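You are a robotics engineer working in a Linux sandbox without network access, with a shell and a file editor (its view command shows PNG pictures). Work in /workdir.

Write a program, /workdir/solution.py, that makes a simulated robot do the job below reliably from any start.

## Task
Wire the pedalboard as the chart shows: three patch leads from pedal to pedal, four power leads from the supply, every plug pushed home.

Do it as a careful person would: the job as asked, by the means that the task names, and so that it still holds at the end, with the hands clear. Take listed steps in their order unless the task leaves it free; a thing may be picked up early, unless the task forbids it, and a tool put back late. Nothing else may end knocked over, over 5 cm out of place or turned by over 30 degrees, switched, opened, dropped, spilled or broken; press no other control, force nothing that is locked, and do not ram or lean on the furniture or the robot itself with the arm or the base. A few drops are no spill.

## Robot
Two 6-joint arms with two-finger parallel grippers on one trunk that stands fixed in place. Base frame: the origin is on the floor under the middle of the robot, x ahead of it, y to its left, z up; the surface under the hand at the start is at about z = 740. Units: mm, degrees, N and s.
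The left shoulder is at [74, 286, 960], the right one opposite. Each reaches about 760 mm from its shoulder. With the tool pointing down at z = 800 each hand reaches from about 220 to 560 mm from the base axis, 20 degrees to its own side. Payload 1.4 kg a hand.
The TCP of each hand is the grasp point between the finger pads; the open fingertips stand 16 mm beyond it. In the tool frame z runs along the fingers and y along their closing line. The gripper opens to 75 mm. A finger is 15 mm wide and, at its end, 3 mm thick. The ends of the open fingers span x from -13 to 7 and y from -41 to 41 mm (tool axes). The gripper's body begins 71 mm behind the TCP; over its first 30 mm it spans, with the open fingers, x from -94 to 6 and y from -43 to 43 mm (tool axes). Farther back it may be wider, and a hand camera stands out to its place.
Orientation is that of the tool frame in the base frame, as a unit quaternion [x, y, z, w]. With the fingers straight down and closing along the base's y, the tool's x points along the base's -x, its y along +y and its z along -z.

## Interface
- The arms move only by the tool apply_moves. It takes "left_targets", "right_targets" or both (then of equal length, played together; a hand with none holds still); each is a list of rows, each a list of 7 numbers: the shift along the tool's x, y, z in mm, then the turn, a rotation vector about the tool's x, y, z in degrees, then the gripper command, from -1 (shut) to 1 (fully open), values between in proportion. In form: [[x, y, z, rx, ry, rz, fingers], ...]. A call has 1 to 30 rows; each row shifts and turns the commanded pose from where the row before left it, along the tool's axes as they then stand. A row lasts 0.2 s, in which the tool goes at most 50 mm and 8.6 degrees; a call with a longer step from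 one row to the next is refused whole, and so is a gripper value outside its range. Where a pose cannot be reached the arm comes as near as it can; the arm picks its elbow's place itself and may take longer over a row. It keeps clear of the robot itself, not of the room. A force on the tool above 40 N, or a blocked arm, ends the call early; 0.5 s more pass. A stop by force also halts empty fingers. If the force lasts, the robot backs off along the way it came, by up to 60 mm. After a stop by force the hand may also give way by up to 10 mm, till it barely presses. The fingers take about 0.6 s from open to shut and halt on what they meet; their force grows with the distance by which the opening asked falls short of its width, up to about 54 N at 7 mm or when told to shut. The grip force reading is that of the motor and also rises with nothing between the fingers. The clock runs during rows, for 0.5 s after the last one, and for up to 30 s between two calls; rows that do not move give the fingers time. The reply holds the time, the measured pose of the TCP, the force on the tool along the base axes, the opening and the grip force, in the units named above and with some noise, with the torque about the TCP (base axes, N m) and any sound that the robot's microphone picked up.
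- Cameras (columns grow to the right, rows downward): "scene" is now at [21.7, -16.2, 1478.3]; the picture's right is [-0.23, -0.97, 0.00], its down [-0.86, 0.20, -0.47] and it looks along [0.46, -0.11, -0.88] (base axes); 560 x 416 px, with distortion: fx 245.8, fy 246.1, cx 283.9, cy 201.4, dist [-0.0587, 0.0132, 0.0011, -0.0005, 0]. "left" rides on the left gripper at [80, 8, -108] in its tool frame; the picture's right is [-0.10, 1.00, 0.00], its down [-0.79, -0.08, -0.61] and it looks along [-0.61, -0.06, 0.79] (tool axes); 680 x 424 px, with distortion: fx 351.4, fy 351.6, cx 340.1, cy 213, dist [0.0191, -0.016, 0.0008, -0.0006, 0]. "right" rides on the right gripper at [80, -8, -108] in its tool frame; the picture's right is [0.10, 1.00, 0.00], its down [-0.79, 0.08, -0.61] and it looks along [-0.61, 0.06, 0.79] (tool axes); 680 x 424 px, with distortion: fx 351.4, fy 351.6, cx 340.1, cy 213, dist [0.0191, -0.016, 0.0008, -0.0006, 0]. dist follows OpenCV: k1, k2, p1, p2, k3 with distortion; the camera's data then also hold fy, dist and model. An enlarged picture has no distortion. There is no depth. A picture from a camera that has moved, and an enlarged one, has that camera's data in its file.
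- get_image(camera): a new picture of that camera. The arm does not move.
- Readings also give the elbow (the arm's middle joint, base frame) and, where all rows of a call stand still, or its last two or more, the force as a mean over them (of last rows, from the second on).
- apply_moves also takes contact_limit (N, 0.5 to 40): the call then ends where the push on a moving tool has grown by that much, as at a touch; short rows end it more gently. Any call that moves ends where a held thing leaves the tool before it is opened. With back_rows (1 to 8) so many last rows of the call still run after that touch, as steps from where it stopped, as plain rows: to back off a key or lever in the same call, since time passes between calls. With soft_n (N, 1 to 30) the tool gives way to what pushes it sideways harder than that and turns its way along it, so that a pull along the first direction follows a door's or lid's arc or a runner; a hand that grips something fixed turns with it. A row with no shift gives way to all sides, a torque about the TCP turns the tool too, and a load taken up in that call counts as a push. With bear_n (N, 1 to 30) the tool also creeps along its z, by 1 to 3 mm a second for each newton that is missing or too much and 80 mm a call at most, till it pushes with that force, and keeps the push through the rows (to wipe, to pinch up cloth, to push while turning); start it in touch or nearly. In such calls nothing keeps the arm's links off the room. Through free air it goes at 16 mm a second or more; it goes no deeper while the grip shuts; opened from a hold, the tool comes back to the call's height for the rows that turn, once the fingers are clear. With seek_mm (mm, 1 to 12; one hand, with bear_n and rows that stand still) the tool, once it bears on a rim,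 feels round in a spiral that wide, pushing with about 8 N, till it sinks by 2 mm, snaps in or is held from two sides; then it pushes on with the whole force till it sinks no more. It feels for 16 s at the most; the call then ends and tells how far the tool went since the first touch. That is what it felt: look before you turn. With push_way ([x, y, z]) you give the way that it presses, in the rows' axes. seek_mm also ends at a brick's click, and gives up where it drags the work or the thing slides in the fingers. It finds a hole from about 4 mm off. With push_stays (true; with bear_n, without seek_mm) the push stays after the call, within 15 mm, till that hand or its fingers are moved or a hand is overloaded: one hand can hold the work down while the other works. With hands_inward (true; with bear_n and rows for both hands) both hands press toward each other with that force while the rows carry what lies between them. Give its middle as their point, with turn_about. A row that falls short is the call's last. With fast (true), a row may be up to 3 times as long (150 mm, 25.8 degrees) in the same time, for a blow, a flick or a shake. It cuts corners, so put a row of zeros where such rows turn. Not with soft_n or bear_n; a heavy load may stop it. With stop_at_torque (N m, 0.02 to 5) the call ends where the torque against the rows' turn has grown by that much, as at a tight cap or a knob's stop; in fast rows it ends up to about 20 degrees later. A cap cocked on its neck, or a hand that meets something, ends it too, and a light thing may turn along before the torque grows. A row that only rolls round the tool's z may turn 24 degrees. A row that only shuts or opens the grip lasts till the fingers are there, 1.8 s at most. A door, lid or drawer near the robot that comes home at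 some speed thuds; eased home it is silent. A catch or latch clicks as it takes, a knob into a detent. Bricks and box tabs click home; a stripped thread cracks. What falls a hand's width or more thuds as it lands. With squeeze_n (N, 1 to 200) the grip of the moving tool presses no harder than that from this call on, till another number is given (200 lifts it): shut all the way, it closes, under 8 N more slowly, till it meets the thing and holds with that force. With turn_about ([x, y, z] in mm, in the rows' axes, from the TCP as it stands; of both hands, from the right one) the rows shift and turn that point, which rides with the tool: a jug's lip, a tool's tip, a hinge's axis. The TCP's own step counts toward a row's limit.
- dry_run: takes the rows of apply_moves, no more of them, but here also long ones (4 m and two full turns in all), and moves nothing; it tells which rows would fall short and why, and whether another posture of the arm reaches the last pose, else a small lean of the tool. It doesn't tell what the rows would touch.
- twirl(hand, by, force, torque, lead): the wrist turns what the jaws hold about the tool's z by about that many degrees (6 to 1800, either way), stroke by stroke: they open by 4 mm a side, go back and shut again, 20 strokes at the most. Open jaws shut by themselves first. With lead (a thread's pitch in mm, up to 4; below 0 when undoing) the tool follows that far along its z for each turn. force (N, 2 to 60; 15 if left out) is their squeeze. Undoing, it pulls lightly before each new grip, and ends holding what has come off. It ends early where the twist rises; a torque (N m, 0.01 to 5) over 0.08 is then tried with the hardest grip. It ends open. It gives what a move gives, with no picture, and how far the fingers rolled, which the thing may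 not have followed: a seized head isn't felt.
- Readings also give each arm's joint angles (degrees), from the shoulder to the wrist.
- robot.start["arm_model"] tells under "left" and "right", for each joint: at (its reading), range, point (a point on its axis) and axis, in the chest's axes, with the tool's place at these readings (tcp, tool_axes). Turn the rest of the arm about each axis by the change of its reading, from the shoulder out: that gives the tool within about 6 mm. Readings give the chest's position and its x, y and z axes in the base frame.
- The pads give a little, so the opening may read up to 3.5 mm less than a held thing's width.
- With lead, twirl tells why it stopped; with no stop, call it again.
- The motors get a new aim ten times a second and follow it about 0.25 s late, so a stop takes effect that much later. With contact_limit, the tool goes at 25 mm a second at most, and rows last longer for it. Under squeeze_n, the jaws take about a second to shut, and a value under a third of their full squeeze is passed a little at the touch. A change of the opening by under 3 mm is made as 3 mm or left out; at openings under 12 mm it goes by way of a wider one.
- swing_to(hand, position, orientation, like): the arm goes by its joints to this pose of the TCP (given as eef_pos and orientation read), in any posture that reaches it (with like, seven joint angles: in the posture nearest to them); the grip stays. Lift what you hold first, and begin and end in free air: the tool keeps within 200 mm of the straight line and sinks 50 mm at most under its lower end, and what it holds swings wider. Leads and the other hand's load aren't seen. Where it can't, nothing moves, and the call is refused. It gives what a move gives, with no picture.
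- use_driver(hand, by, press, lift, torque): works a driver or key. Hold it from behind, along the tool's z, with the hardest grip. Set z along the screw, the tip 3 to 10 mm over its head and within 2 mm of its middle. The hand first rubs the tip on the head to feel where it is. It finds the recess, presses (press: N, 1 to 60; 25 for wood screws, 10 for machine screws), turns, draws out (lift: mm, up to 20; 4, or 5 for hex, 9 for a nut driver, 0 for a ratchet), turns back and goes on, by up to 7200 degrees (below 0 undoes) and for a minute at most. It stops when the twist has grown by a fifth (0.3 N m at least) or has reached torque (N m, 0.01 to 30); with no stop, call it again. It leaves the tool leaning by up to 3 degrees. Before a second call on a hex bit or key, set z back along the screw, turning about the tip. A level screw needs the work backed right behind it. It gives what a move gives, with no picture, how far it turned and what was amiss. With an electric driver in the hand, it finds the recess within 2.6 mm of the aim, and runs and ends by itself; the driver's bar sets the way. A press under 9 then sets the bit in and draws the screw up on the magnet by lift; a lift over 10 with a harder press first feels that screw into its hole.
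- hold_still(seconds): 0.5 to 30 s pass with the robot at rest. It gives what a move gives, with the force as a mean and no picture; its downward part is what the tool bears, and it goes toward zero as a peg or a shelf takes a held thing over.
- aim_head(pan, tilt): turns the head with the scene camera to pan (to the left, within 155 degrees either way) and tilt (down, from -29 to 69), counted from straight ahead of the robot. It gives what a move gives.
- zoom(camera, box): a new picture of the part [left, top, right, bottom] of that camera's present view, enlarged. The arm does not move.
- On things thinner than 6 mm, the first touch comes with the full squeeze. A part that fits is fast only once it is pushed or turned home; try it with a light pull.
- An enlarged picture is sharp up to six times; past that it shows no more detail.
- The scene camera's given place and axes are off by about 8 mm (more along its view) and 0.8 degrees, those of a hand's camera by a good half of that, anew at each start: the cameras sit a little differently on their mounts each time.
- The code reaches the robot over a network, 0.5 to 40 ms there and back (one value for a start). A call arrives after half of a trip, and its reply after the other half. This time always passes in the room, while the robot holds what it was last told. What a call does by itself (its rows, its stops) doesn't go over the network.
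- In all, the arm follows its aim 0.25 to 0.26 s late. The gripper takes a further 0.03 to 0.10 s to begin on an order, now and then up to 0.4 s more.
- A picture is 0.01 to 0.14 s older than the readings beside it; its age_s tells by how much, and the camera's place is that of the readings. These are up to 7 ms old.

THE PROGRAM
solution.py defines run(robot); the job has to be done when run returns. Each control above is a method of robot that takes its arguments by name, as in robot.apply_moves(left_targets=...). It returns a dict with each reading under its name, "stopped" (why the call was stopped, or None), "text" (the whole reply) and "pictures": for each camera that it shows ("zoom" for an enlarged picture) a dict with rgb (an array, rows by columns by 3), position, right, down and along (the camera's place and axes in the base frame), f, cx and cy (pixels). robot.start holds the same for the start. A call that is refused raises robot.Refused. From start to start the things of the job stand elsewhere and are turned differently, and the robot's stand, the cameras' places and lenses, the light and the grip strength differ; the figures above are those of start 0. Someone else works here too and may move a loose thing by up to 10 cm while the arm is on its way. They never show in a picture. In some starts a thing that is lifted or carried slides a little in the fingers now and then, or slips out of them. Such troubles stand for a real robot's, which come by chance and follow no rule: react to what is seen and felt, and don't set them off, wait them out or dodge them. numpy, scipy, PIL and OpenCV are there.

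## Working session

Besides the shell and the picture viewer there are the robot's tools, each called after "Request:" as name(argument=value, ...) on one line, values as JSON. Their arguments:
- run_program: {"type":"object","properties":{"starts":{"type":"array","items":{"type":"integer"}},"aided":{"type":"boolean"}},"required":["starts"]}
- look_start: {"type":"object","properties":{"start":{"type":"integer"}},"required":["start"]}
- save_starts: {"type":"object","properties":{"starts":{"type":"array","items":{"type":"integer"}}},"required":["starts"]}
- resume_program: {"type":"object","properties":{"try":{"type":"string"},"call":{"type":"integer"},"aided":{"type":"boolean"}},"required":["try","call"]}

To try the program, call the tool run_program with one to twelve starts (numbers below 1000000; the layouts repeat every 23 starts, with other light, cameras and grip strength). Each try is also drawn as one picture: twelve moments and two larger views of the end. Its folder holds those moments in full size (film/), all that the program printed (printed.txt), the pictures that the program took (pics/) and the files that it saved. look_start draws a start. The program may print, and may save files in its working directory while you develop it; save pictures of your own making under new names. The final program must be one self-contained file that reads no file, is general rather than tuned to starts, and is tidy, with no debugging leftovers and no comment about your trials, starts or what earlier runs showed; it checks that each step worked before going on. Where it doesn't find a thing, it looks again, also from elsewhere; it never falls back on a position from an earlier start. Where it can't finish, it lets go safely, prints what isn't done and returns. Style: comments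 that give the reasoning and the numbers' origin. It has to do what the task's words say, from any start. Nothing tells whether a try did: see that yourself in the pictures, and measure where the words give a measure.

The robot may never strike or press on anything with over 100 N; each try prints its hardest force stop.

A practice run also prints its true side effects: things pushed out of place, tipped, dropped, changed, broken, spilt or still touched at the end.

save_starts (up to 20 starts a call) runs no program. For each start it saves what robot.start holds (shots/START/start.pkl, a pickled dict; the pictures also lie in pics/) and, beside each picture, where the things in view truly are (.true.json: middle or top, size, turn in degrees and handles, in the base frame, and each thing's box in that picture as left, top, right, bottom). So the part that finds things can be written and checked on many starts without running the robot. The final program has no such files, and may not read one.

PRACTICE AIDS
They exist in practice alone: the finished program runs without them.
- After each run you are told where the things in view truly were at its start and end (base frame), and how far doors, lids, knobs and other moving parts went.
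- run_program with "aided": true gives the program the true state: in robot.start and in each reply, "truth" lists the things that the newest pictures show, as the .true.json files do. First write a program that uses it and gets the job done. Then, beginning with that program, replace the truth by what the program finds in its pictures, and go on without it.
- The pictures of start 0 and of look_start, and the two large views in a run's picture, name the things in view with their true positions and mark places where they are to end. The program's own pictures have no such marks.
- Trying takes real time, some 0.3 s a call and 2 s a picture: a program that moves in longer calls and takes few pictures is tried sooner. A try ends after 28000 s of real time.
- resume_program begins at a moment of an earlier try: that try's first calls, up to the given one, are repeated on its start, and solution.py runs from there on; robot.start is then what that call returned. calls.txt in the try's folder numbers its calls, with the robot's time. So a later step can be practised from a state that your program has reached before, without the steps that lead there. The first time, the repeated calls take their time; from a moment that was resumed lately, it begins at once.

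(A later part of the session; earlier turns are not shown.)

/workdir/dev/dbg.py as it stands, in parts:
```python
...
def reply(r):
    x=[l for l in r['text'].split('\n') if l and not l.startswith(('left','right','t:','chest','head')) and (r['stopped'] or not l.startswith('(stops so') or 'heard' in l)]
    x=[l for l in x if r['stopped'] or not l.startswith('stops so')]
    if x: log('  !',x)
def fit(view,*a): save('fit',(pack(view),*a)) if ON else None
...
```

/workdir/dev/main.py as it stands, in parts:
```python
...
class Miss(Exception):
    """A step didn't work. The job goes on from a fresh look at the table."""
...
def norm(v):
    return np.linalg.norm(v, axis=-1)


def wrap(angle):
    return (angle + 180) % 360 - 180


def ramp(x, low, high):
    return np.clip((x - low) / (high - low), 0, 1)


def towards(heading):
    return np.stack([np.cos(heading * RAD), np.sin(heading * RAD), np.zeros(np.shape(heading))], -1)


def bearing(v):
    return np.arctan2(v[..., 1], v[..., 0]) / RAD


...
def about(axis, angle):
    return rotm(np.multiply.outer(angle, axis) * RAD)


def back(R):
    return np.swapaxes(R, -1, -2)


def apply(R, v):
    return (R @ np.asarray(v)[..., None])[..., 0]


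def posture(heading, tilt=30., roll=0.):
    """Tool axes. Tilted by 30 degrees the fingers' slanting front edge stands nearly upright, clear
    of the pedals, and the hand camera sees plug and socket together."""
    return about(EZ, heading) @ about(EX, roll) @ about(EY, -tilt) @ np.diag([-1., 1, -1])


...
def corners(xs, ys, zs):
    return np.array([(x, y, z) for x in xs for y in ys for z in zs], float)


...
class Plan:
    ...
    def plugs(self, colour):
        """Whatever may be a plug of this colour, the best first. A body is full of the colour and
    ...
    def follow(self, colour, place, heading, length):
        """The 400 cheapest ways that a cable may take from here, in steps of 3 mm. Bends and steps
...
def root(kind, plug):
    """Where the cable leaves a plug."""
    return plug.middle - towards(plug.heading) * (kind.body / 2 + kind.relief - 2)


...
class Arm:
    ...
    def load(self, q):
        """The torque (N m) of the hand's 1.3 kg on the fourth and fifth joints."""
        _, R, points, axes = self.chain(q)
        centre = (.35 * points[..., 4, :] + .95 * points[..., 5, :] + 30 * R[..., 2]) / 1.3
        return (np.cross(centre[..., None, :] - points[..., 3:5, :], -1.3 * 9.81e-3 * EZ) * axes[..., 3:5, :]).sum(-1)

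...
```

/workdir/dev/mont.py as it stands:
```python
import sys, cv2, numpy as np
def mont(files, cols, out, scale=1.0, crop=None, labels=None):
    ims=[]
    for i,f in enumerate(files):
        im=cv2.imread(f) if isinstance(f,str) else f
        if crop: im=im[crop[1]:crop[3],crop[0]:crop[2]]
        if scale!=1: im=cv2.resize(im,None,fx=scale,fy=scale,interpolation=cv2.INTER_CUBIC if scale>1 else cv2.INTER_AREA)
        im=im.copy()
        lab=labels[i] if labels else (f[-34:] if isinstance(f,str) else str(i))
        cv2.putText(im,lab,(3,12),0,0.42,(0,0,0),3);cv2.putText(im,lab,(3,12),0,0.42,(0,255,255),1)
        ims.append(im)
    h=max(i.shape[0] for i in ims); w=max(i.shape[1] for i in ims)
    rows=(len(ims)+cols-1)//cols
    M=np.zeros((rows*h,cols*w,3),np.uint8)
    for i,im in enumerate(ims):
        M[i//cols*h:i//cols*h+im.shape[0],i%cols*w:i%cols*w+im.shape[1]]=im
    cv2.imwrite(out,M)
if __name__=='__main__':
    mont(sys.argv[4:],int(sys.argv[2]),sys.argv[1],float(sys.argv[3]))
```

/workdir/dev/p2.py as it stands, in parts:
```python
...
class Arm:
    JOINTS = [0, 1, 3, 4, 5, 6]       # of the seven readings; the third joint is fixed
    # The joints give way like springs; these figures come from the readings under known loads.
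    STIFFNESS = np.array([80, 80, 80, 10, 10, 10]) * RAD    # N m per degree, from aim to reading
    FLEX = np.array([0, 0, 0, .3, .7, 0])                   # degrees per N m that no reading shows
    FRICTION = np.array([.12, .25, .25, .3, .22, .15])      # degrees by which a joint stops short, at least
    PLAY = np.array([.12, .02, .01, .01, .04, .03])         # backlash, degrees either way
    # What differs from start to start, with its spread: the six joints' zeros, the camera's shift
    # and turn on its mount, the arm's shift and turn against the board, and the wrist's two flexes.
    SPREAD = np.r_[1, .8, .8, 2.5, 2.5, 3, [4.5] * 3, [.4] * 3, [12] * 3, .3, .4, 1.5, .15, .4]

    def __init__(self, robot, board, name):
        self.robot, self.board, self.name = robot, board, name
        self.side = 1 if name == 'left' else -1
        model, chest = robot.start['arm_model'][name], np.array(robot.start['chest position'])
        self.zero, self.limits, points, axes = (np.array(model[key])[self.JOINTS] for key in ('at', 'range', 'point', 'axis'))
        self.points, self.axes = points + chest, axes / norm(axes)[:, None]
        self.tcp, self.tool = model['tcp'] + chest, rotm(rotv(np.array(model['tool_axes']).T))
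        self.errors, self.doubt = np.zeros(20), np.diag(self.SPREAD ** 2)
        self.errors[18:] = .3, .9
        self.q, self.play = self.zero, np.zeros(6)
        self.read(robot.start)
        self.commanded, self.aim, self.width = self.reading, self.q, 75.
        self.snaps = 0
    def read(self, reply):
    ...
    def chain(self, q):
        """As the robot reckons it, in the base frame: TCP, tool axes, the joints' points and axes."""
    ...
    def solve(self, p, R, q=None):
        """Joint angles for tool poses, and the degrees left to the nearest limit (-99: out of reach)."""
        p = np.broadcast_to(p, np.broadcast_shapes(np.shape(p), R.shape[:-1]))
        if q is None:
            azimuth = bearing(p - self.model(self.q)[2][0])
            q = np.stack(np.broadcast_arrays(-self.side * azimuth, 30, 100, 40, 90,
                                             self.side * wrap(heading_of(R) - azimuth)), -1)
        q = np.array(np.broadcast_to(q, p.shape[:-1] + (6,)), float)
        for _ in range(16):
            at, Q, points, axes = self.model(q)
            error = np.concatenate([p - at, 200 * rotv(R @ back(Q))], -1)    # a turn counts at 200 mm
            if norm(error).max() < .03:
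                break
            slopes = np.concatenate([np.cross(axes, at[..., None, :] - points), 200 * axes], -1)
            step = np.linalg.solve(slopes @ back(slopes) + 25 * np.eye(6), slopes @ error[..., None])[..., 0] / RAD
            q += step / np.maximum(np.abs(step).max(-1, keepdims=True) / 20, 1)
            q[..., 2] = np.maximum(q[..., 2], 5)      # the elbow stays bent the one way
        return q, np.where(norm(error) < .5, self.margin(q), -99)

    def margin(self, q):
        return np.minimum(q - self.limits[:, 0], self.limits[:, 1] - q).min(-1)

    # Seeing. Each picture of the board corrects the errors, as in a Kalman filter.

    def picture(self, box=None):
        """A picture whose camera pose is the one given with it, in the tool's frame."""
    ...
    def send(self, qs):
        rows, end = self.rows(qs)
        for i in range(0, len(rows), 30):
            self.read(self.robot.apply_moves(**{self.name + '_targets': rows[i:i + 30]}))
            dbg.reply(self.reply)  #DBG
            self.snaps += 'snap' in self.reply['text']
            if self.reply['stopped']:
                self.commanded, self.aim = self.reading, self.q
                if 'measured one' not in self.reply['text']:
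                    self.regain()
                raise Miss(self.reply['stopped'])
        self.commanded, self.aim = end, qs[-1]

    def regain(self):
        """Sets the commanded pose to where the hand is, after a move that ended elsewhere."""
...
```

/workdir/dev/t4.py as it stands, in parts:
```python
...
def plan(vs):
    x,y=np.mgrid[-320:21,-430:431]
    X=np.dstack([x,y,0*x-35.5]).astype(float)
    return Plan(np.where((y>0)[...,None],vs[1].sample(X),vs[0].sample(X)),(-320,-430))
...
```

View /workdir/runs/035_start2/film.png

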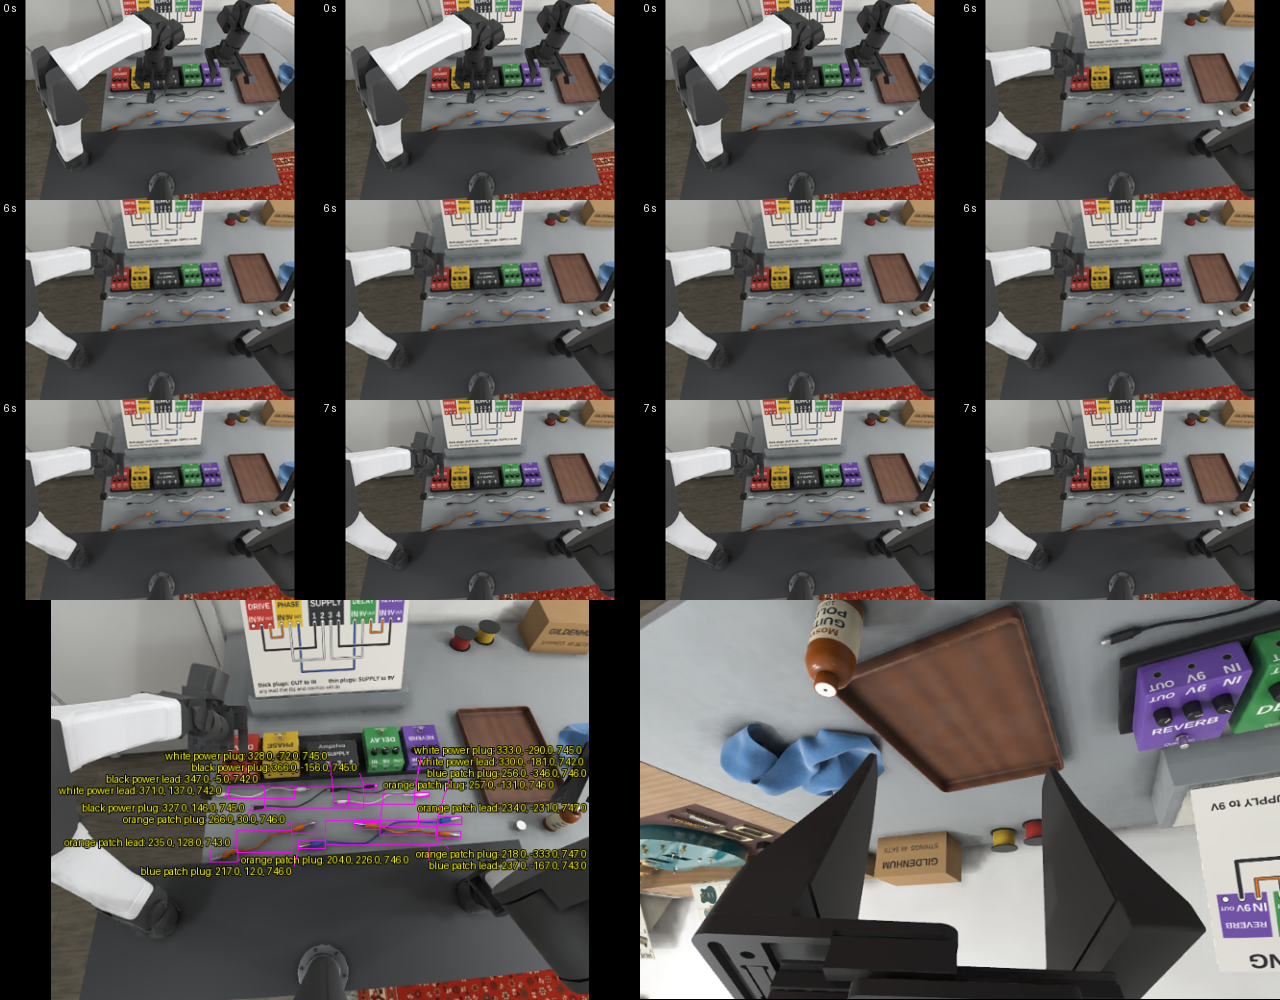

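```bash
cd /workdir; cat > dev/t13.py <<'E'
from off import *
import re
out,model,chest=pickle.load(open('/workdir/runs/035_start2/dry.pkl','rb'))
D=[]
for tilt,z,y,h,t in out:
    m=re.search(r'\(row (\d+): ([^;]*); short by ([\d.]+)',t)
    if m and 'body' in m[2]: D.append((tilt,z,h,335-5*(int(m[1])-1)+2.5))
D=np.array(D,float); R=np.array([posture(h,t) for t,z,h,x in D])
def outline(P):
    pts=[corners(np.linspace(front, 5.5, 2 + int((5.5 - front) / 12)), (-13 - thick, 13 + thick), (z,))
              for z, front, thick in ((16, -6, 3), (8, -13, 5), (0, -20, 6.5), (-10, -30, 8), (-20, -41, 12),(-30, -51, 16), (-42, -70, 21), (-52, -75, 25))]
    pts+=[corners((P[2],6),(-P[3],P[3]),(-62,-80,-100,-120)),corners((P[4],),(-P[5],P[5]),(P[6],)),corners((P[7],),(-P[5],P[5]),(P[8],))]
    return np.concatenate(pts)
def pred(P):
    X=outline(P)@back(R); ok=X[...,2]+D[:,1:2]<P[1]
    return P[0]-np.where(ok,X[...,0],99).min(1)
from scipy.optimize import differential_evolution as de
r=de(lambda P:np.mean(np.abs(pred(P)-D[:,3])**2),[(150,190),(840,900),(-100,-70),(40,55),(70,110),(15,40),(-115,-85),(60,100),(-150,-115)],seed=1,maxiter=60,tol=1e-3)
print(r.x,r.fun**.5); e=pred(r.x)-D[:,3]
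last=None
for d,x in zip(D,e):
    if last!=tuple(d[:2]): print(); print(d[:2],end=' '); last=tuple(d[:2])
    print('%d:%d'%(d[2],x),end=' ')
E
cd dev; python3 t13.py
```

```text
[ 175.8  863.2  -86.1   46.4   71.6   15.   -95.8   79.4 -118.8] 6.445310345396957

[ 30. 755.] -140:-3 -110:-3 -85:0 -60:15 -45:9 -30:1 -15:-3 0:-8 15:-3 30:-3 45:-5 60:0 85:0 
[ 30. 785.] -140:0 -110:-6 -85:-1 -60:15 -45:9 -30:1 -15:-3 0:-8 15:-3 30:-3 45:-5 60:0 85:-1 
[ 30. 800.] -140:0 -110:-7 -85:-2 -60:15 -45:9 -30:1 -15:-3 0:-8 15:-3 30:-3 45:0 60:0 85:-2 
[ 30. 810.] -140:4 -110:-4 -85:-2 -60:11 -45:11 -30:1 -15:-6 0:-6 15:-6 30:1 45:6 60:11 85:-2 
[ 30. 820.] -140:3 -110:-9 -85:-6 -60:-3 -45:1 -30:3 -15:7 15:7 30:3 45:1 60:-3 85:-6 
[ 30. 835.] -140:2 -110:-9 -85:-11 -60:-6 -45:-2 -30:0 -15:9 15:9 30:0 45:-2 60:-6 85:-11 
[ 30. 860.] -140:1 -110:-9 -85:-6 -60:-7 -45:-4 45:-4 60:-7 85:-6 
[ 20. 755.] -170:5 -140:-1 -110:-2 -85:-1 -60:18 -45:10 -30:0 -15:-1 0:-6 15:-6 30:-4 45:-4 60:-1 85:-1 
[ 20. 785.] -170:6 -140:-1 -110:-7 -85:-2 -60:11 -45:9 -30:2 -15:-6 0:-11 15:-6 30:-2 45:0 60:1 85:-2 
[ 20. 800.] -170:9 -140:1 -110:-5 -85:-3 -60:1 -45:5 -30:4 -15:11 15:11 30:4 45:5 60:1 85:-3 
[ 20. 810.] -170:10 -140:0 -110:-6 -85:-11 -60:-2 -45:-3 -30:2 -15:10 15:10 30:2 45:1 60:-2 85:-11 
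[ 20. 820.] -170:8 -140:-1 -110:-5 -85:-11 -60:-2 -45:1 -30:2 -15:10 15:10 30:2 45:1 60:-2 85:-11 
[ 20. 835.] -170:11 -140:0 -110:-8 -85:-6 -60:-3 -45:0 -30:1 30:6 45:0 60:-3 85:-6 
[ 20. 860.] -140:1 -110:-4 -85:-6 -60:-2 -45:0 45:0 60:-2 85:-6 
[  8. 755.] -170:1 -140:-3 -110:-1 -85:-3 -60:13 -45:16 -30:8 -15:0 0:-1 15:0 30:-1 45:1 60:3 85:-3 
[  8. 785.] -170:1 -140:-3 -110:-1 -85:-4 -60:0 -45:1 -30:4 -15:9 15:9 30:4 45:6 60:0 85:-4 
[  8. 800.] -170:5 -140:0 -110:-8 -85:-4 -60:0 -45:6 -30:4 -15:9 15:9 30:9 45:6 60:0 85:0 
[  8. 810.] -170:21 -140:8 -110:-3 -85:-7 -60:-2 -45:0 -30:3 30:3 45:0 60:-2 85:-7 
[  8. 820.] -170:13 -140:2 -110:-3 -85:-6 -60:-6 -45:0 -30:5 30:5 45:0 60:-6 85:-6 
[  8. 835.] -170:14 -140:3 -110:-5 -85:-11 -60:-5 -45:-3 -30:2 30:2 45:-3 60:-5 85:-11 
[  8. 860.] -140:6 -110:-6 -85:-6 -60:-7 -45:0 45:0 60:-7 85:-6 
```

```bash
cd /workdir; cat > dev/t13.py <<'E'
from off import *
import re
out,model,chest=pickle.load(open('/workdir/runs/035_start2/dry.pkl','rb'))
D=[]
for tilt,z,y,h,t in out:
    m=re.search(r'\(row (\d+): ([^;]*); short by ([\d.]+)',t)
    if m and 'body' in m[2]: D.append((tilt,z,h,335-5*(int(m[1])-1)+2.5))
D=np.array(D,float); R=np.array([posture(h,t) for t,z,h,x in D])
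def outline(P):
    return np.concatenate([corners((P[2],6),(-P[3],P[3]),(P[9],-90,-120)),corners((P[4],),(8-P[5],8+P[5]),(P[6],P[8])),corners((P[10],6),(-P[7],P[7]),(-30,)),corners((0,),(-16,16),(16,))])
def pred(P):
    X=outline(P)@back(R); ok=X[...,2]+D[:,1:2]<P[1]
    return P[0]-np.where(ok,X[...,0],99).min(1)
from scipy.optimize import differential_evolution as de
def loss(P):
    e=pred(P)-D[:,3]; return np.mean(np.where(e<0,6,1)*e**2)
r=de(loss,[(160,190),(840,900),(-100,-60),(40,55),(70,110),(5,40),(-115,-85),(20,45),(-150,-115),(-70,-45),(-60,-20)],seed=1,maxiter=120,tol=1e-3)
print(r.x,r.fun**.5); e=pred(r.x)-D[:,3]
last=None
for d,x in zip(D,e):
    if last!=tuple(d[:2]): print(); print(d[:2],end=' '); last=tuple(d[:2])
    print('%d:%d'%(d[2],x),end=' ')
E
cd dev; python3 t13.py
```

```text
[ 183.8  870.   -78.2   40.1   74.3    5.1 -101.5   33.1 -123.6  -55.4  -37.3] 9.228684634405091

[ 30. 755.] -140:-2 -110:-2 -85:1 -60:13 -45:3 -30:0 -15:-2 0:-2 15:1 30:2 45:0 60:5 85:1 
[ 30. 785.] -140:-9 -110:-6 -85:0 -60:6 -45:3 -30:0 -15:-2 0:-2 15:1 30:2 45:0 60:5 85:0 
[ 30. 800.] -140:0 -110:-1 -85:0 -60:6 -45:3 -30:0 -15:-2 0:-2 15:1 30:2 45:4 60:5 85:0 
[ 30. 810.] -140:5 -110:3 -85:0 -60:6 -45:10 -30:4 -15:1 0:6 15:5 30:12 45:16 60:20 85:0 
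[ 30. 820.] -140:10 -110:3 -85:4 -60:7 -45:12 -30:14 -15:18 15:18 30:14 45:12 60:7 85:4 
[ 30. 835.] -140:-2 -110:-4 -85:0 -60:5 -45:8 -30:10 -15:19 15:19 30:10 45:8 60:5 85:0 
[ 30. 860.] -140:2 -110:-5 -85:-3 -60:-8 -45:-8 45:-8 60:-8 85:-3 
[ 20. 755.] -170:6 -140:-1 -110:-2 -85:0 -60:14 -45:3 -30:-3 -15:-1 0:-1 15:-2 30:0 45:0 60:3 85:0 
[ 20. 785.] -170:16 -140:8 -110:2 -85:0 -60:9 -45:8 -30:5 -15:1 0:0 15:5 30:8 45:9 60:9 85:0 
[ 20. 800.] -170:1 -140:-3 -110:-4 -85:-1 -60:3 -45:6 -30:7 -15:15 15:15 30:7 45:6 60:3 85:-1 
[ 20. 810.] -170:6 -140:1 -110:0 -85:-1 -60:8 -45:6 -30:12 -15:20 15:20 30:12 45:11 60:8 85:-1 
[ 20. 820.] -170:11 -140:6 -110:5 -85:-4 -60:2 -45:5 -30:6 -15:15 15:15 30:6 45:5 60:2 85:-4 
[ 20. 835.] -170:0 -140:-9 -110:-3 -85:5 -60:7 -45:10 -30:11 30:16 45:10 60:7 85:5 
[ 20. 860.] -140:0 -110:-1 -85:-3 -60:-2 -45:-1 45:-1 60:-2 85:-3 
[  8. 755.] -170:1 -140:-4 -110:-2 -85:-2 -60:5 -45:8 -30:3 -15:-1 0:2 15:2 30:1 45:4 60:7 85:-2 
[  8. 785.] -170:1 -140:-4 -110:-2 -85:-2 -60:2 -45:4 -30:8 -15:14 15:14 30:8 45:9 60:2 85:-2 
[  8. 800.] -170:16 -140:10 -110:2 -85:-2 -60:2 -45:9 -30:8 -15:14 15:14 30:13 45:9 60:2 85:2 
[  8. 810.] -170:0 -140:-7 -110:-6 -85:2 -60:7 -45:9 -30:13 30:13 45:9 60:7 85:2 
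[  8. 820.] -170:9 -140:2 -110:3 -85:0 -60:0 -45:6 -30:11 30:11 45:6 60:0 85:0 
[  8. 835.] -170:19 -140:12 -110:8 -85:5 -60:9 -45:11 -30:16 30:16 45:11 60:9 85:5 
[  8. 860.] -140:-1 -110:-7 -85:-2 -60:-5 -45:1 45:1 60:-5 85:-2 
```

```bash
cd /workdir/dev; cp p2.py p2.bak; cp p3.py p3.bak; cp p4.py p4.bak; python3 - <<'E'
import re
def sub(f,a,b,n=1):
    s=open(f).read(); assert s.count(a)>=1,(f,a); open(f,'w').write(s.replace(a,b) if n==0 else s.replace(a,b,n))
sub('p2.py','''    def margin(self, q):
        return np.minimum(q - self.limits[:, 0], self.limits[:, 1] - q).min(-1)
''','''    def margin(self, q):
        """Degrees left to the nearest joint's end; or, if fewer, half the mm left to the robot's plate."""
        p, R = self.chain(q)[:2]
        room = (p[..., None, :] + self.BULK * [1, self.side, 1] @ back(R) - self.PLATE)[..., ::2].max(-1).min(-1)
        return np.minimum(np.minimum(q - self.limits[:, 0], self.limits[:, 1] - q).min(-1), room / 2)
''')
sub('p2.py','''    SPREAD = np.r_[1, .8, .8, 2.5, 2.5, 3, [4.5] * 3, [.4] * 3, [12] * 3, .3, .4, 1.5, .15, .4]
''','''    SPREAD = np.r_[1, .8, .8, 2.5, 2.5, 3, [4.5] * 3, [.4] * 3, [12] * 3, .3, .4, 1.5, .15, .4]
    # The robot keeps these points of the hand (body, camera, fingers) ahead of or over the upper
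    # front edge of the plate that its arms stand on. Both are fitted to what dry_run refuses.
    BULK = np.r_[corners((-78, 6), (-40, 40), (-55, -90, -120)), corners((74,), (3, 13), (-101, -124)),
                 corners((-37, 6), (-33, 33), (-30,)), corners((0,), (-16, 16), (16,))]
    PLATE = np.array([184, 0, 870])
''')
sub('p2.py','''"""Joint angles for tool poses, and the degrees left to the nearest limit (-99: out of reach)."""''','''"""Joint angles for tool poses, and their margins (-99: out of reach)."""''')
sub('p2.py','''            if self.reply['stopped']:
                self.commanded, self.aim = self.reading, self.q
                if 'measured one' not in self.reply['text']:
                    self.regain()
                raise Miss(self.reply['stopped'])
''','''            if self.reply['stopped'] or 'out of reach' in self.reply['text']:
                why = self.reply['stopped'] or f'the {self.name} arm fell short'
                self.commanded, self.aim = self.reading, self.q
                if 'measured one' not in self.reply['text']:      # else the robot has done that itself
                    self.regain()
                raise Miss(why)
''')
sub('dbg.py','''    x=[l for l in x if r['stopped'] or not l.startswith('stops so')]
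''','''    x=[l for l in x if r['stopped'] or not l.startswith('stops so')]+[l for l in r['text'].split('\\n') if 'reach' in l]
''')
E
cat > p3.py <<'E'

# ---------------------------------------------------------------------------------------------
# Choosing what to do next. Costs are rough marks for risk: 0 is a plain case, 10 a poor one.

NEVER = 1000.
CARRY = 45.         # the TCP's height while it carries: the plug passes 25 mm over those in their sockets
HOVER = 45.         # from this high over a grasp the hand camera sees the whole plug past the fingers
STAGE = -72.        # the TCP's x where a plug comes down before its socket
# Ways to take a plug, each as (skew, lean, tilt): turned against it (the closing fingers set it
# straight), leaning away from the board or, below 0, from the robot's plate, and more upright,
# which lifts the camera over that plate.
STYLES = np.array([(skew, 0, tilt) for skew in (0, -8, 8, -16, 16) for tilt in (30, 20)]
                  + [(0, lean, tilt) for lean in (-25, -15, 15, 25) for tilt in (30, 20)]
                  + [(0, 0, 0), (0, 0, -20), (0, -20, 0), (0, 0, 45)], float)

Grasp = namedtuple('Grasp', 'arm skew lean tilt lift')        # skew is near 180 to take a plug backwards
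Step = namedtuple('Step', 'cost lead plug grasp socket way')    # to a socket by a way, or laid down at its end


def opening_for(kind, skew):
    """5.5 mm to spare on each side, and more where the pads stand slantwise."""
    return kind.width + 11 + 15 * np.abs(np.sin(skew * RAD))


def grip_pose(kind, middle, heading, skew=0., lean=0., tilt=30., lift=0.):
    """The tool's pose that takes a plug. The fingers' lowest corner, 16.5 mm under the TCP, goes down
    to 0.7 mm over the plug's underside. Tilted by 30 degrees the pads' middle is 6.5 mm ahead of
    the TCP; at 20 degrees the fingers overhang more and have to stay farther from the pedal."""
    turned = heading + skew
    roll = -lean * np.sign(np.sin(turned * RAD))
    pads = middle + towards(heading) * (kind.body / 2 - kind.grip)
    ahead, height = np.interp(tilt, (-20, 20, 30, 45), (0, 8, 6.5, 9)), 17.2 - kind.width / 2 - ramp(tilt, 30, 45) + lift
    dip = (opening_for(kind, skew) / 2 - 2) * np.abs(np.sin(lean * RAD))      # a leaning hand's lower finger
    over = apply(about(EZ, turned) @ about(EX, roll), np.multiply.outer(height, EZ) - np.multiply.outer(ahead, EX))
    return pads + over + np.multiply.outer(dip, EZ), posture(turned, tilt, roll)


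def hand_outline(opening):
    """Points on the outside of the fingers, the gripper's body and the camera, in the tool's frame.
    A finger is a blade that grows forward (-x) and thicker from its tip."""
    points = [corners(np.linspace(front, 5.5, 2 + int((5.5 - front) / 12)), (-opening / 2 - thick, opening / 2 + thick), (z,))
              for z, front, thick in ((16, -6, 3), (8, -13, 5), (0, -20, 6.5), (-10, -30, 8), (-20, -41, 12),
                                      (-30, -51, 16), (-42, -70, 21), (-52, -75, 25))]
    points += [corners((-75, -35, 6), (-43, 0, 43), (-60, -85)), corners((65, 95), (-24, 24), (-103, -130))]
    return np.concatenate(points)


def socket_costs(arm, socket):
    """The cost of putting a plug into this socket, for each of the STYLES that it may be held in.
    A nearly straight elbow can't push well, and a push needs room in the wrist's range."""
    kind, costs = TAKES[socket], np.full(len(STYLES), NEVER)
    for tilt in (30., 20.) if kind is PATCH else (30.,):      # a power plug is too short for 20 degrees
        home, R = grip_pose(kind, np.array([-kind.body / 2, SOCKETS[socket], 0]), 0., tilt=tilt)
        q, margin = arm.solve(np.array([(STAGE, SOCKETS[socket], CARRY), home - (kind.pin + 9) * EX, home + 6 * EX]), R)
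        if margin.min() > 2:
            costs[STYLES[:, 2] == tilt] = 8 * ramp(q[2, 2], 50, 10) + 2 * ramp(margin.min(), 12, 2)
    return costs


class Planner:
    """Weighs the possible steps on the table as one look shows it."""

    def __init__(self, arms, plan, leads, seated, misses):
        self.arms, self.plan, self.leads, self.seated, self.misses = arms, plan, leads, seated, misses
        self.cables = ramp(np.max(list(plan.masks.values()), 0), .45, .8)
        self.bodies = cv2.morphologyEx(self.cables, cv2.MORPH_OPEN, cv2.getStructuringElement(cv2.MORPH_ELLIPSE, (8, 8)))
        for lead in leads:        # bare metal has the table's grey, so the pins are drawn in
            kind = KIND[lead.colour]
            for plug in lead.plugs:
                pin = plug.middle + np.outer([kind.body / 2 + 4, kind.body / 2 + kind.pin - 2], towards(plug.heading))
                cv2.line(self.bodies, *(tuple(map(int, end)) for end in (pin[:, :2] - plan.low)[:, ::-1]), .6, 5)
        self.reach = {(arm, socket): socket_costs(arm, socket) for arm in arms for socket in TAKES if socket not in seated}

    @staticmethod
    def hits_board(p, R, opening, seated):
        """Whether the hand comes within 3 mm of the board's plate, pedals, knobs or plugs in their sockets."""
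        x, y, z = np.moveaxis(p[..., None, :] + hand_outline(opening) @ back(R), -1, 0)
        hit = ((x > -11) & (np.abs(y) < 318) & (z < -15)) | ((np.abs(y) < 296) & (((x > -3) & (z < 25)) | ((x > 24) & (z < 43))))
        for socket in seated:
            kind = TAKES[socket]
            hit |= (x > -kind.body - kind.relief - 8) & (np.abs(y - SOCKETS[socket]) < 11) & (z < 10)
        return hit.any(-1)

    def clutter(self, kind, middle, heading):
        """How much of where the two fingers come down is taken by cables, and by plugs."""
        spots = corners(np.linspace(-11, 11, 8) + kind.body / 2 - kind.grip, np.linspace(2.5, 9.5, 4) + kind.width / 2, (0,))
        X = middle[..., None, None, :] + np.array([spots, spots * [1, -1, 1]]) @ back(about(EZ, heading))[..., None, :, :]
        return [self.plan.read(image, X).mean(-1).max(-1) for image in (self.cables, self.bodies)]

    def grasp_costs(self, arm, kind, middle, heading, backwards=False, seated=None):
        """For plugs that lie so, the cost of each of the STYLES, and the arm's posture in it."""
        middle = middle * [1, 1, 0] + (TABLE + kind.width / 2) * EZ
        p, R = grip_pose(kind, middle[:, None], heading[:, None], *(STYLES + [180 * backwards, 0, 0]).T)
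        q, margin = arm.solve(p, R)
        margin = np.minimum.reduce([margin] + [arm.solve(p + (z - p[..., 2:]) * EZ, R, q)[1] for z in (10, CARRY)])
        blocked = (margin < 1.5) | self.hits_board(p, R, kind.width + 12, self.seated if seated is None else seated)
        cables, bodies = self.clutter(kind, middle, heading)
        cost = ((6 * cables + 25 * bodies)[:, None] + np.abs(STYLES - STYLES[0]) @ [.12, .12, .04]
                + ramp(margin, 10, 0) + ramp(q[..., 2], 30, 5))
        return np.where(blocked, NEVER, cost), q

    def grasps(self, lead, plug, sockets=(None,), backwards=False):
        """Each arm's best way to take this plug for each of these sockets: (cost, grasp, socket, posture)."""
        kind, found = KIND[lead.colour], []
        # A patch plug is tall enough to be taken above a cable beside it.
        lift = 2.5 if kind is PATCH and self.clutter(kind, plug.middle, plug.heading)[0] > .08 else 0.
        for arm in self.arms:
            (costs,), (q,) = self.grasp_costs(arm, kind, plug.middle[None], np.array([plug.heading]), backwards)
            # Something lies over a plug that shows badly; and what has failed may fail again.
            costs += 15 * max(.95 - plug.score, 0) + sum(4 if who is arm else 2 for who, where in self.misses
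                                                         if norm(where - plug.middle) < 12)
            for socket in sockets:
                total = costs + self.reach.get((arm, socket), 0)
                i = total.argmin()
                if total[i] < NEVER:
                    found.append((total[i], Grasp(arm, *STYLES[i] + [180 * backwards, 0, 0], lift), socket, q[i]))
        return found

    def finishing_costs(self, colour, first, middle, heading):
        """The cost of bringing a lead's last plug, lying so, to its socket. It has to turn in from
        the side of that socket, or the cable would cross itself in a tight loop."""
        second, costs = partner(first), np.full(len(middle), NEVER)
        for arm in self.arms:
            if self.reach[arm, second].min() < NEVER:
                cost = self.grasp_costs(arm, KIND[colour], middle, heading, seated=[*self.seated, first])[0]
                costs = np.minimum(costs, (cost + self.reach[arm, second]).min(1))
        return costs + np.where(onward(first) * wrap(heading) < -20, NEVER, 0)

    @staticmethod
    def trailing(colour, plug, ways, socket):
        """Where the other plug comes to lie when the hand takes these ways to the socket: it is
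        drawn along as by a string, and at the end the cable's stiffness swings it out. That of the
        short leads leaves it within 24 degrees of the socket's axis, and turned by 38 at most."""
        kind, length = KIND[colour], CABLE[colour]
        place = np.tile(root(kind, plug) * [1, 1, 0], (len(ways), 1))
        heading = np.full(len(ways), plug.heading)
        anchor = np.array([-kind.body - kind.relief, SOCKETS[socket], 0])
        hands = [(hand * [1, 1, 0] - 10 * EX, 70) for i in range(ways.shape[1] - 1) for hand in np.linspace(ways[:, i], ways[:, i + 1], 20)]
        hands += [(hand, 36) for hand in np.linspace(hands[-1][0], anchor, 10)]
        for hand, height in hands:
            drawn = np.maximum(norm(place - hand) - .97 * np.sqrt(length ** 2 - height ** 2), 0)
            way = bearing(place - hand)
            place = place - towards(way) * drawn[:, None]
            heading = heading + wrap(way - heading) * (1 - np.exp(-drawn / 25))
        limp = ramp(length, 150, 300)
        off = wrap(bearing(place - anchor) - 180)
        held = np.clip(off, -24 - 56 * limp, 24 + 56 * limp)
        place = anchor + towards(180 + held) * norm(place - anchor)[:, None]
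        slack = ramp(norm(place - anchor) / length, .85, .55) * limp
        heading = 180 + np.clip(wrap(heading - 180), -38 - 100 * limp, 38 + 100 * limp)
        return place + towards(heading) * (kind.body / 2 + kind.relief - 2), heading, slack

    def starts(self, lead):
        """Steps that put a first plug of this loose lead in, weighed with the second to follow."""
        steps = []
        sockets = [socket for line in CHART if line.colour == lead.colour and not set(line) & set(self.seated) for socket in line[1:]]
        for plug in lead.plugs:
            other = next((p for p in lead.plugs if p is not plug), None)
            for cost, grasp, socket, _ in self.grasps(lead, plug, sockets):
                s = onward(socket)
                start, end = np.array([min(plug.middle[0], STAGE), plug.middle[1], CARRY]), np.array([STAGE, SOCKETS[socket], CARRY])
                # Straight there; or along the board, so that the rest trails towards the second
                # socket; or first away from the board, which draws the rest into the open.
                ways = np.array([[start, (2 * start + end) / 3, (start + 2 * end) / 3, end]]
                                + [[start, end + s * ahead * EY, end - s * beyond * EY, end]
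                                   for ahead, beyond in ((0, 70), (110, 0), (110, 60), (190, 70))]
                                + [[start, end - s * beyond * EY - 110 * EX, end - s * beyond * EY, end] for beyond in (0, 90)])
                headings = wrap(plug.heading + grasp.skew) * np.array([1, .7, .4, 0])
                poses = posture(headings, grasp.tilt, -grasp.lean * np.sign(headings[0]) * np.array([1, .5, 0, 0]))
                total = cost + norm(np.diff(ways, axis=1)).sum(1) / 150 + np.where(grasp.arm.solve(ways, poses)[1].min(1) < 1, NEVER, 0)
                if other is None:
                    total += 10
                else:
                    middle, heading, slack = self.trailing(lead.colour, other, ways, socket)
                    # It may lie 15 degrees off the forecast; at the worst it has to be laid anew.
                    then = [self.finishing_costs(lead.colour, socket, middle, heading + off) for off in (-15, 15)]
                    total += np.minimum(then, 6).mean(0) + 3 * slack + 10 * self.plan.read(self.plan.off_table, middle)
                i = total.argmin()
                steps.append(Step(total[i], lead, plug, grasp, socket, list(zip(ways[i], poses))))
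                if other is not None: dbg.forecast[id(steps[-1].way)] = i, middle[i], heading[i]  #DBG
        return steps

    def finishes(self, lead):
        """Steps that put the last plug of this lead in."""
        return [Step(cost, lead, plug, grasp, socket, [(np.array([STAGE, SOCKETS[socket], CARRY]), posture(0., grasp.tilt))])
                for plug in lead.plugs if onward(lead.socket) * plug.heading > -20
                for cost, grasp, socket, _ in self.grasps(lead, plug, [partner(lead.socket)])]

    def shifts(self, lead, plug, seated=None):
        """Steps that only lay this plug where it can be taken better."""
        kind = KIND[lead.colour]
        if lead.socket:       # on the curve that the cable takes by itself towards the second socket
            s = onward(lead.socket)
            off, share, bend = corners(np.arange(20, 71, 10), (.75, .85, .93), (10, 25, 40)).T
            heading = s * (180 - off - bend)
            middle = ((-kind.body - kind.relief) * EX + SOCKETS[lead.socket] * EY
                      + towards(s * (180 - off)) * (share * CABLE[lead.colour])[:, None] + towards(heading) * (kind.body / 2 + kind.relief))
            then = self.finishing_costs(lead.colour, lead.socket, middle, heading)
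            # The stiff cable of a short lead pushes a plug back that is laid far to the side.
            then += 4 * ramp(CABLE[lead.colour], 300, 150) * (ramp(off + bend, 60, 100) + ramp(share, .9, .7))
            turn = heading % 360 - plug.heading % 360
        else:
            x, dy, turn = corners(np.arange(-200, -60, 25), np.arange(-90, 91, 30), (-40, 0, 40)).T
            middle, heading = np.c_[x, np.clip(plug.middle[1] + dy, -300, 300), 0 * x], plug.heading + turn
            then = np.min([self.grasp_costs(arm, kind, middle, heading, seated=seated)[0].min(1) for arm in self.arms], 0)
            then += np.abs(turn) / 40
        middle[:, 2] = TABLE + kind.width / 2
        cables, bodies = (self.plan.read(cv2.blur(image, (21, 21)), middle) for image in (self.cables, self.bodies))
        then += 10 * cables + 20 * bodies + norm((middle - plug.middle)[:, :2]) / 150 + 20 * self.plan.read(self.plan.off_table, middle)
        steps = []
        for cost, grasp, _, q0 in self.grasps(lead, plug) + self.grasps(lead, plug, backwards=True):
            start = np.r_[plug.middle[:2], middle[0, 2]]
            p, R = grip_pose(kind, start, plug.heading, *grasp[1:])
            p, R = middle + about(EZ, turn) @ (p - start), about(EZ, turn) @ R
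            q, margin = grasp.arm.solve(p, R)
            margin = np.minimum(margin, grasp.arm.solve(p + (CARRY - p[:, 2:]) * EZ, R, q)[1])
            blocked = (margin < 2) | (np.abs(grasp.arm.turn(q0, q) - turn) > 90) | self.hits_board(p, R, kind.width + 12, self.seated)
            total = cost + 5 + then + np.where(blocked, NEVER, 0)
            i = total.argmin()
            steps.append(Step(total[i], lead, plug, grasp, None, [(p[i], R[i])]))
        return steps

    def steps(self):
        """All steps that may come next, the best first."""
        def best():
            return min([step.cost for step in steps], default=NEVER)

        patches = [socket for socket, kind in TAKES.items() if kind is PATCH]
        due = POWER if set(patches) <= set(self.seated) else PATCH
        begun = [lead for lead in self.leads if lead.socket]
        loose = [lead for lead in self.leads if not lead.socket]
        steps = []
        if not self.seated:       # a power plug close under the patch sockets must come out first
            for lead in loose:
                for plug in lead.plugs if KIND[lead.colour] is POWER else ():
                    cost = min(self.grasp_costs(arm, POWER, plug.middle[None], np.array([plug.heading + turn]), seated=patches)[0].min()
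                               for arm in self.arms for turn in (0, 180))
                    if cost == NEVER:
                        steps += [step._replace(cost=step.cost - 50) for step in self.shifts(lead, plug, patches)]
        for lead in begun:
            steps += self.finishes(lead)
            if best() > 5:
                steps += [step for plug in lead.plugs for step in self.shifts(lead, plug)]
        if best() > 15:       # two leads half in at once would be in each other's way, so that costs more
            steps += [step._replace(cost=step.cost + 10 * len(begun)) for lead in loose if KIND[lead.colour] is due
                      for step in self.starts(lead)]
        if best() > 15:       # move a plug that is due, or one that crowds it
            wanted = [plug for lead in self.leads if KIND[lead.colour] is due for plug in lead.plugs]
            steps += [step._replace(cost=step.cost + 10) for lead in loose for plug in lead.plugs
                      if any(norm(plug.middle - other.middle) < 40 for other in wanted) for step in self.shifts(lead, plug)]
        return sorted((step for step in steps if step.cost < NEVER / 2), key=lambda step: step.cost)


def partner(socket):
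    line, = (line for line in CHART if socket in line)
    return line.left if socket == line.right else line.right


def onward(socket):
    """1 if this socket's partner is to the left of it, else -1."""
    return np.sign(SOCKETS[partner(socket)] - SOCKETS[socket])
E
cat t6.py
```

```text
from off import *
main.board_shift=lambda v,r:(np.zeros(3),0.)
for n in map(int,sys.argv[1:]):
    job=oldjob(n); t=time.time(); plan,leads=job.survey(); t1=time.time()
    P=Planner(job.arms,plan,leads,job.seated,job.misses); st=P.steps(); print('##',n,round(t1-t,1),round(time.time()-t1,1))
    dbg.step(job,st)
```

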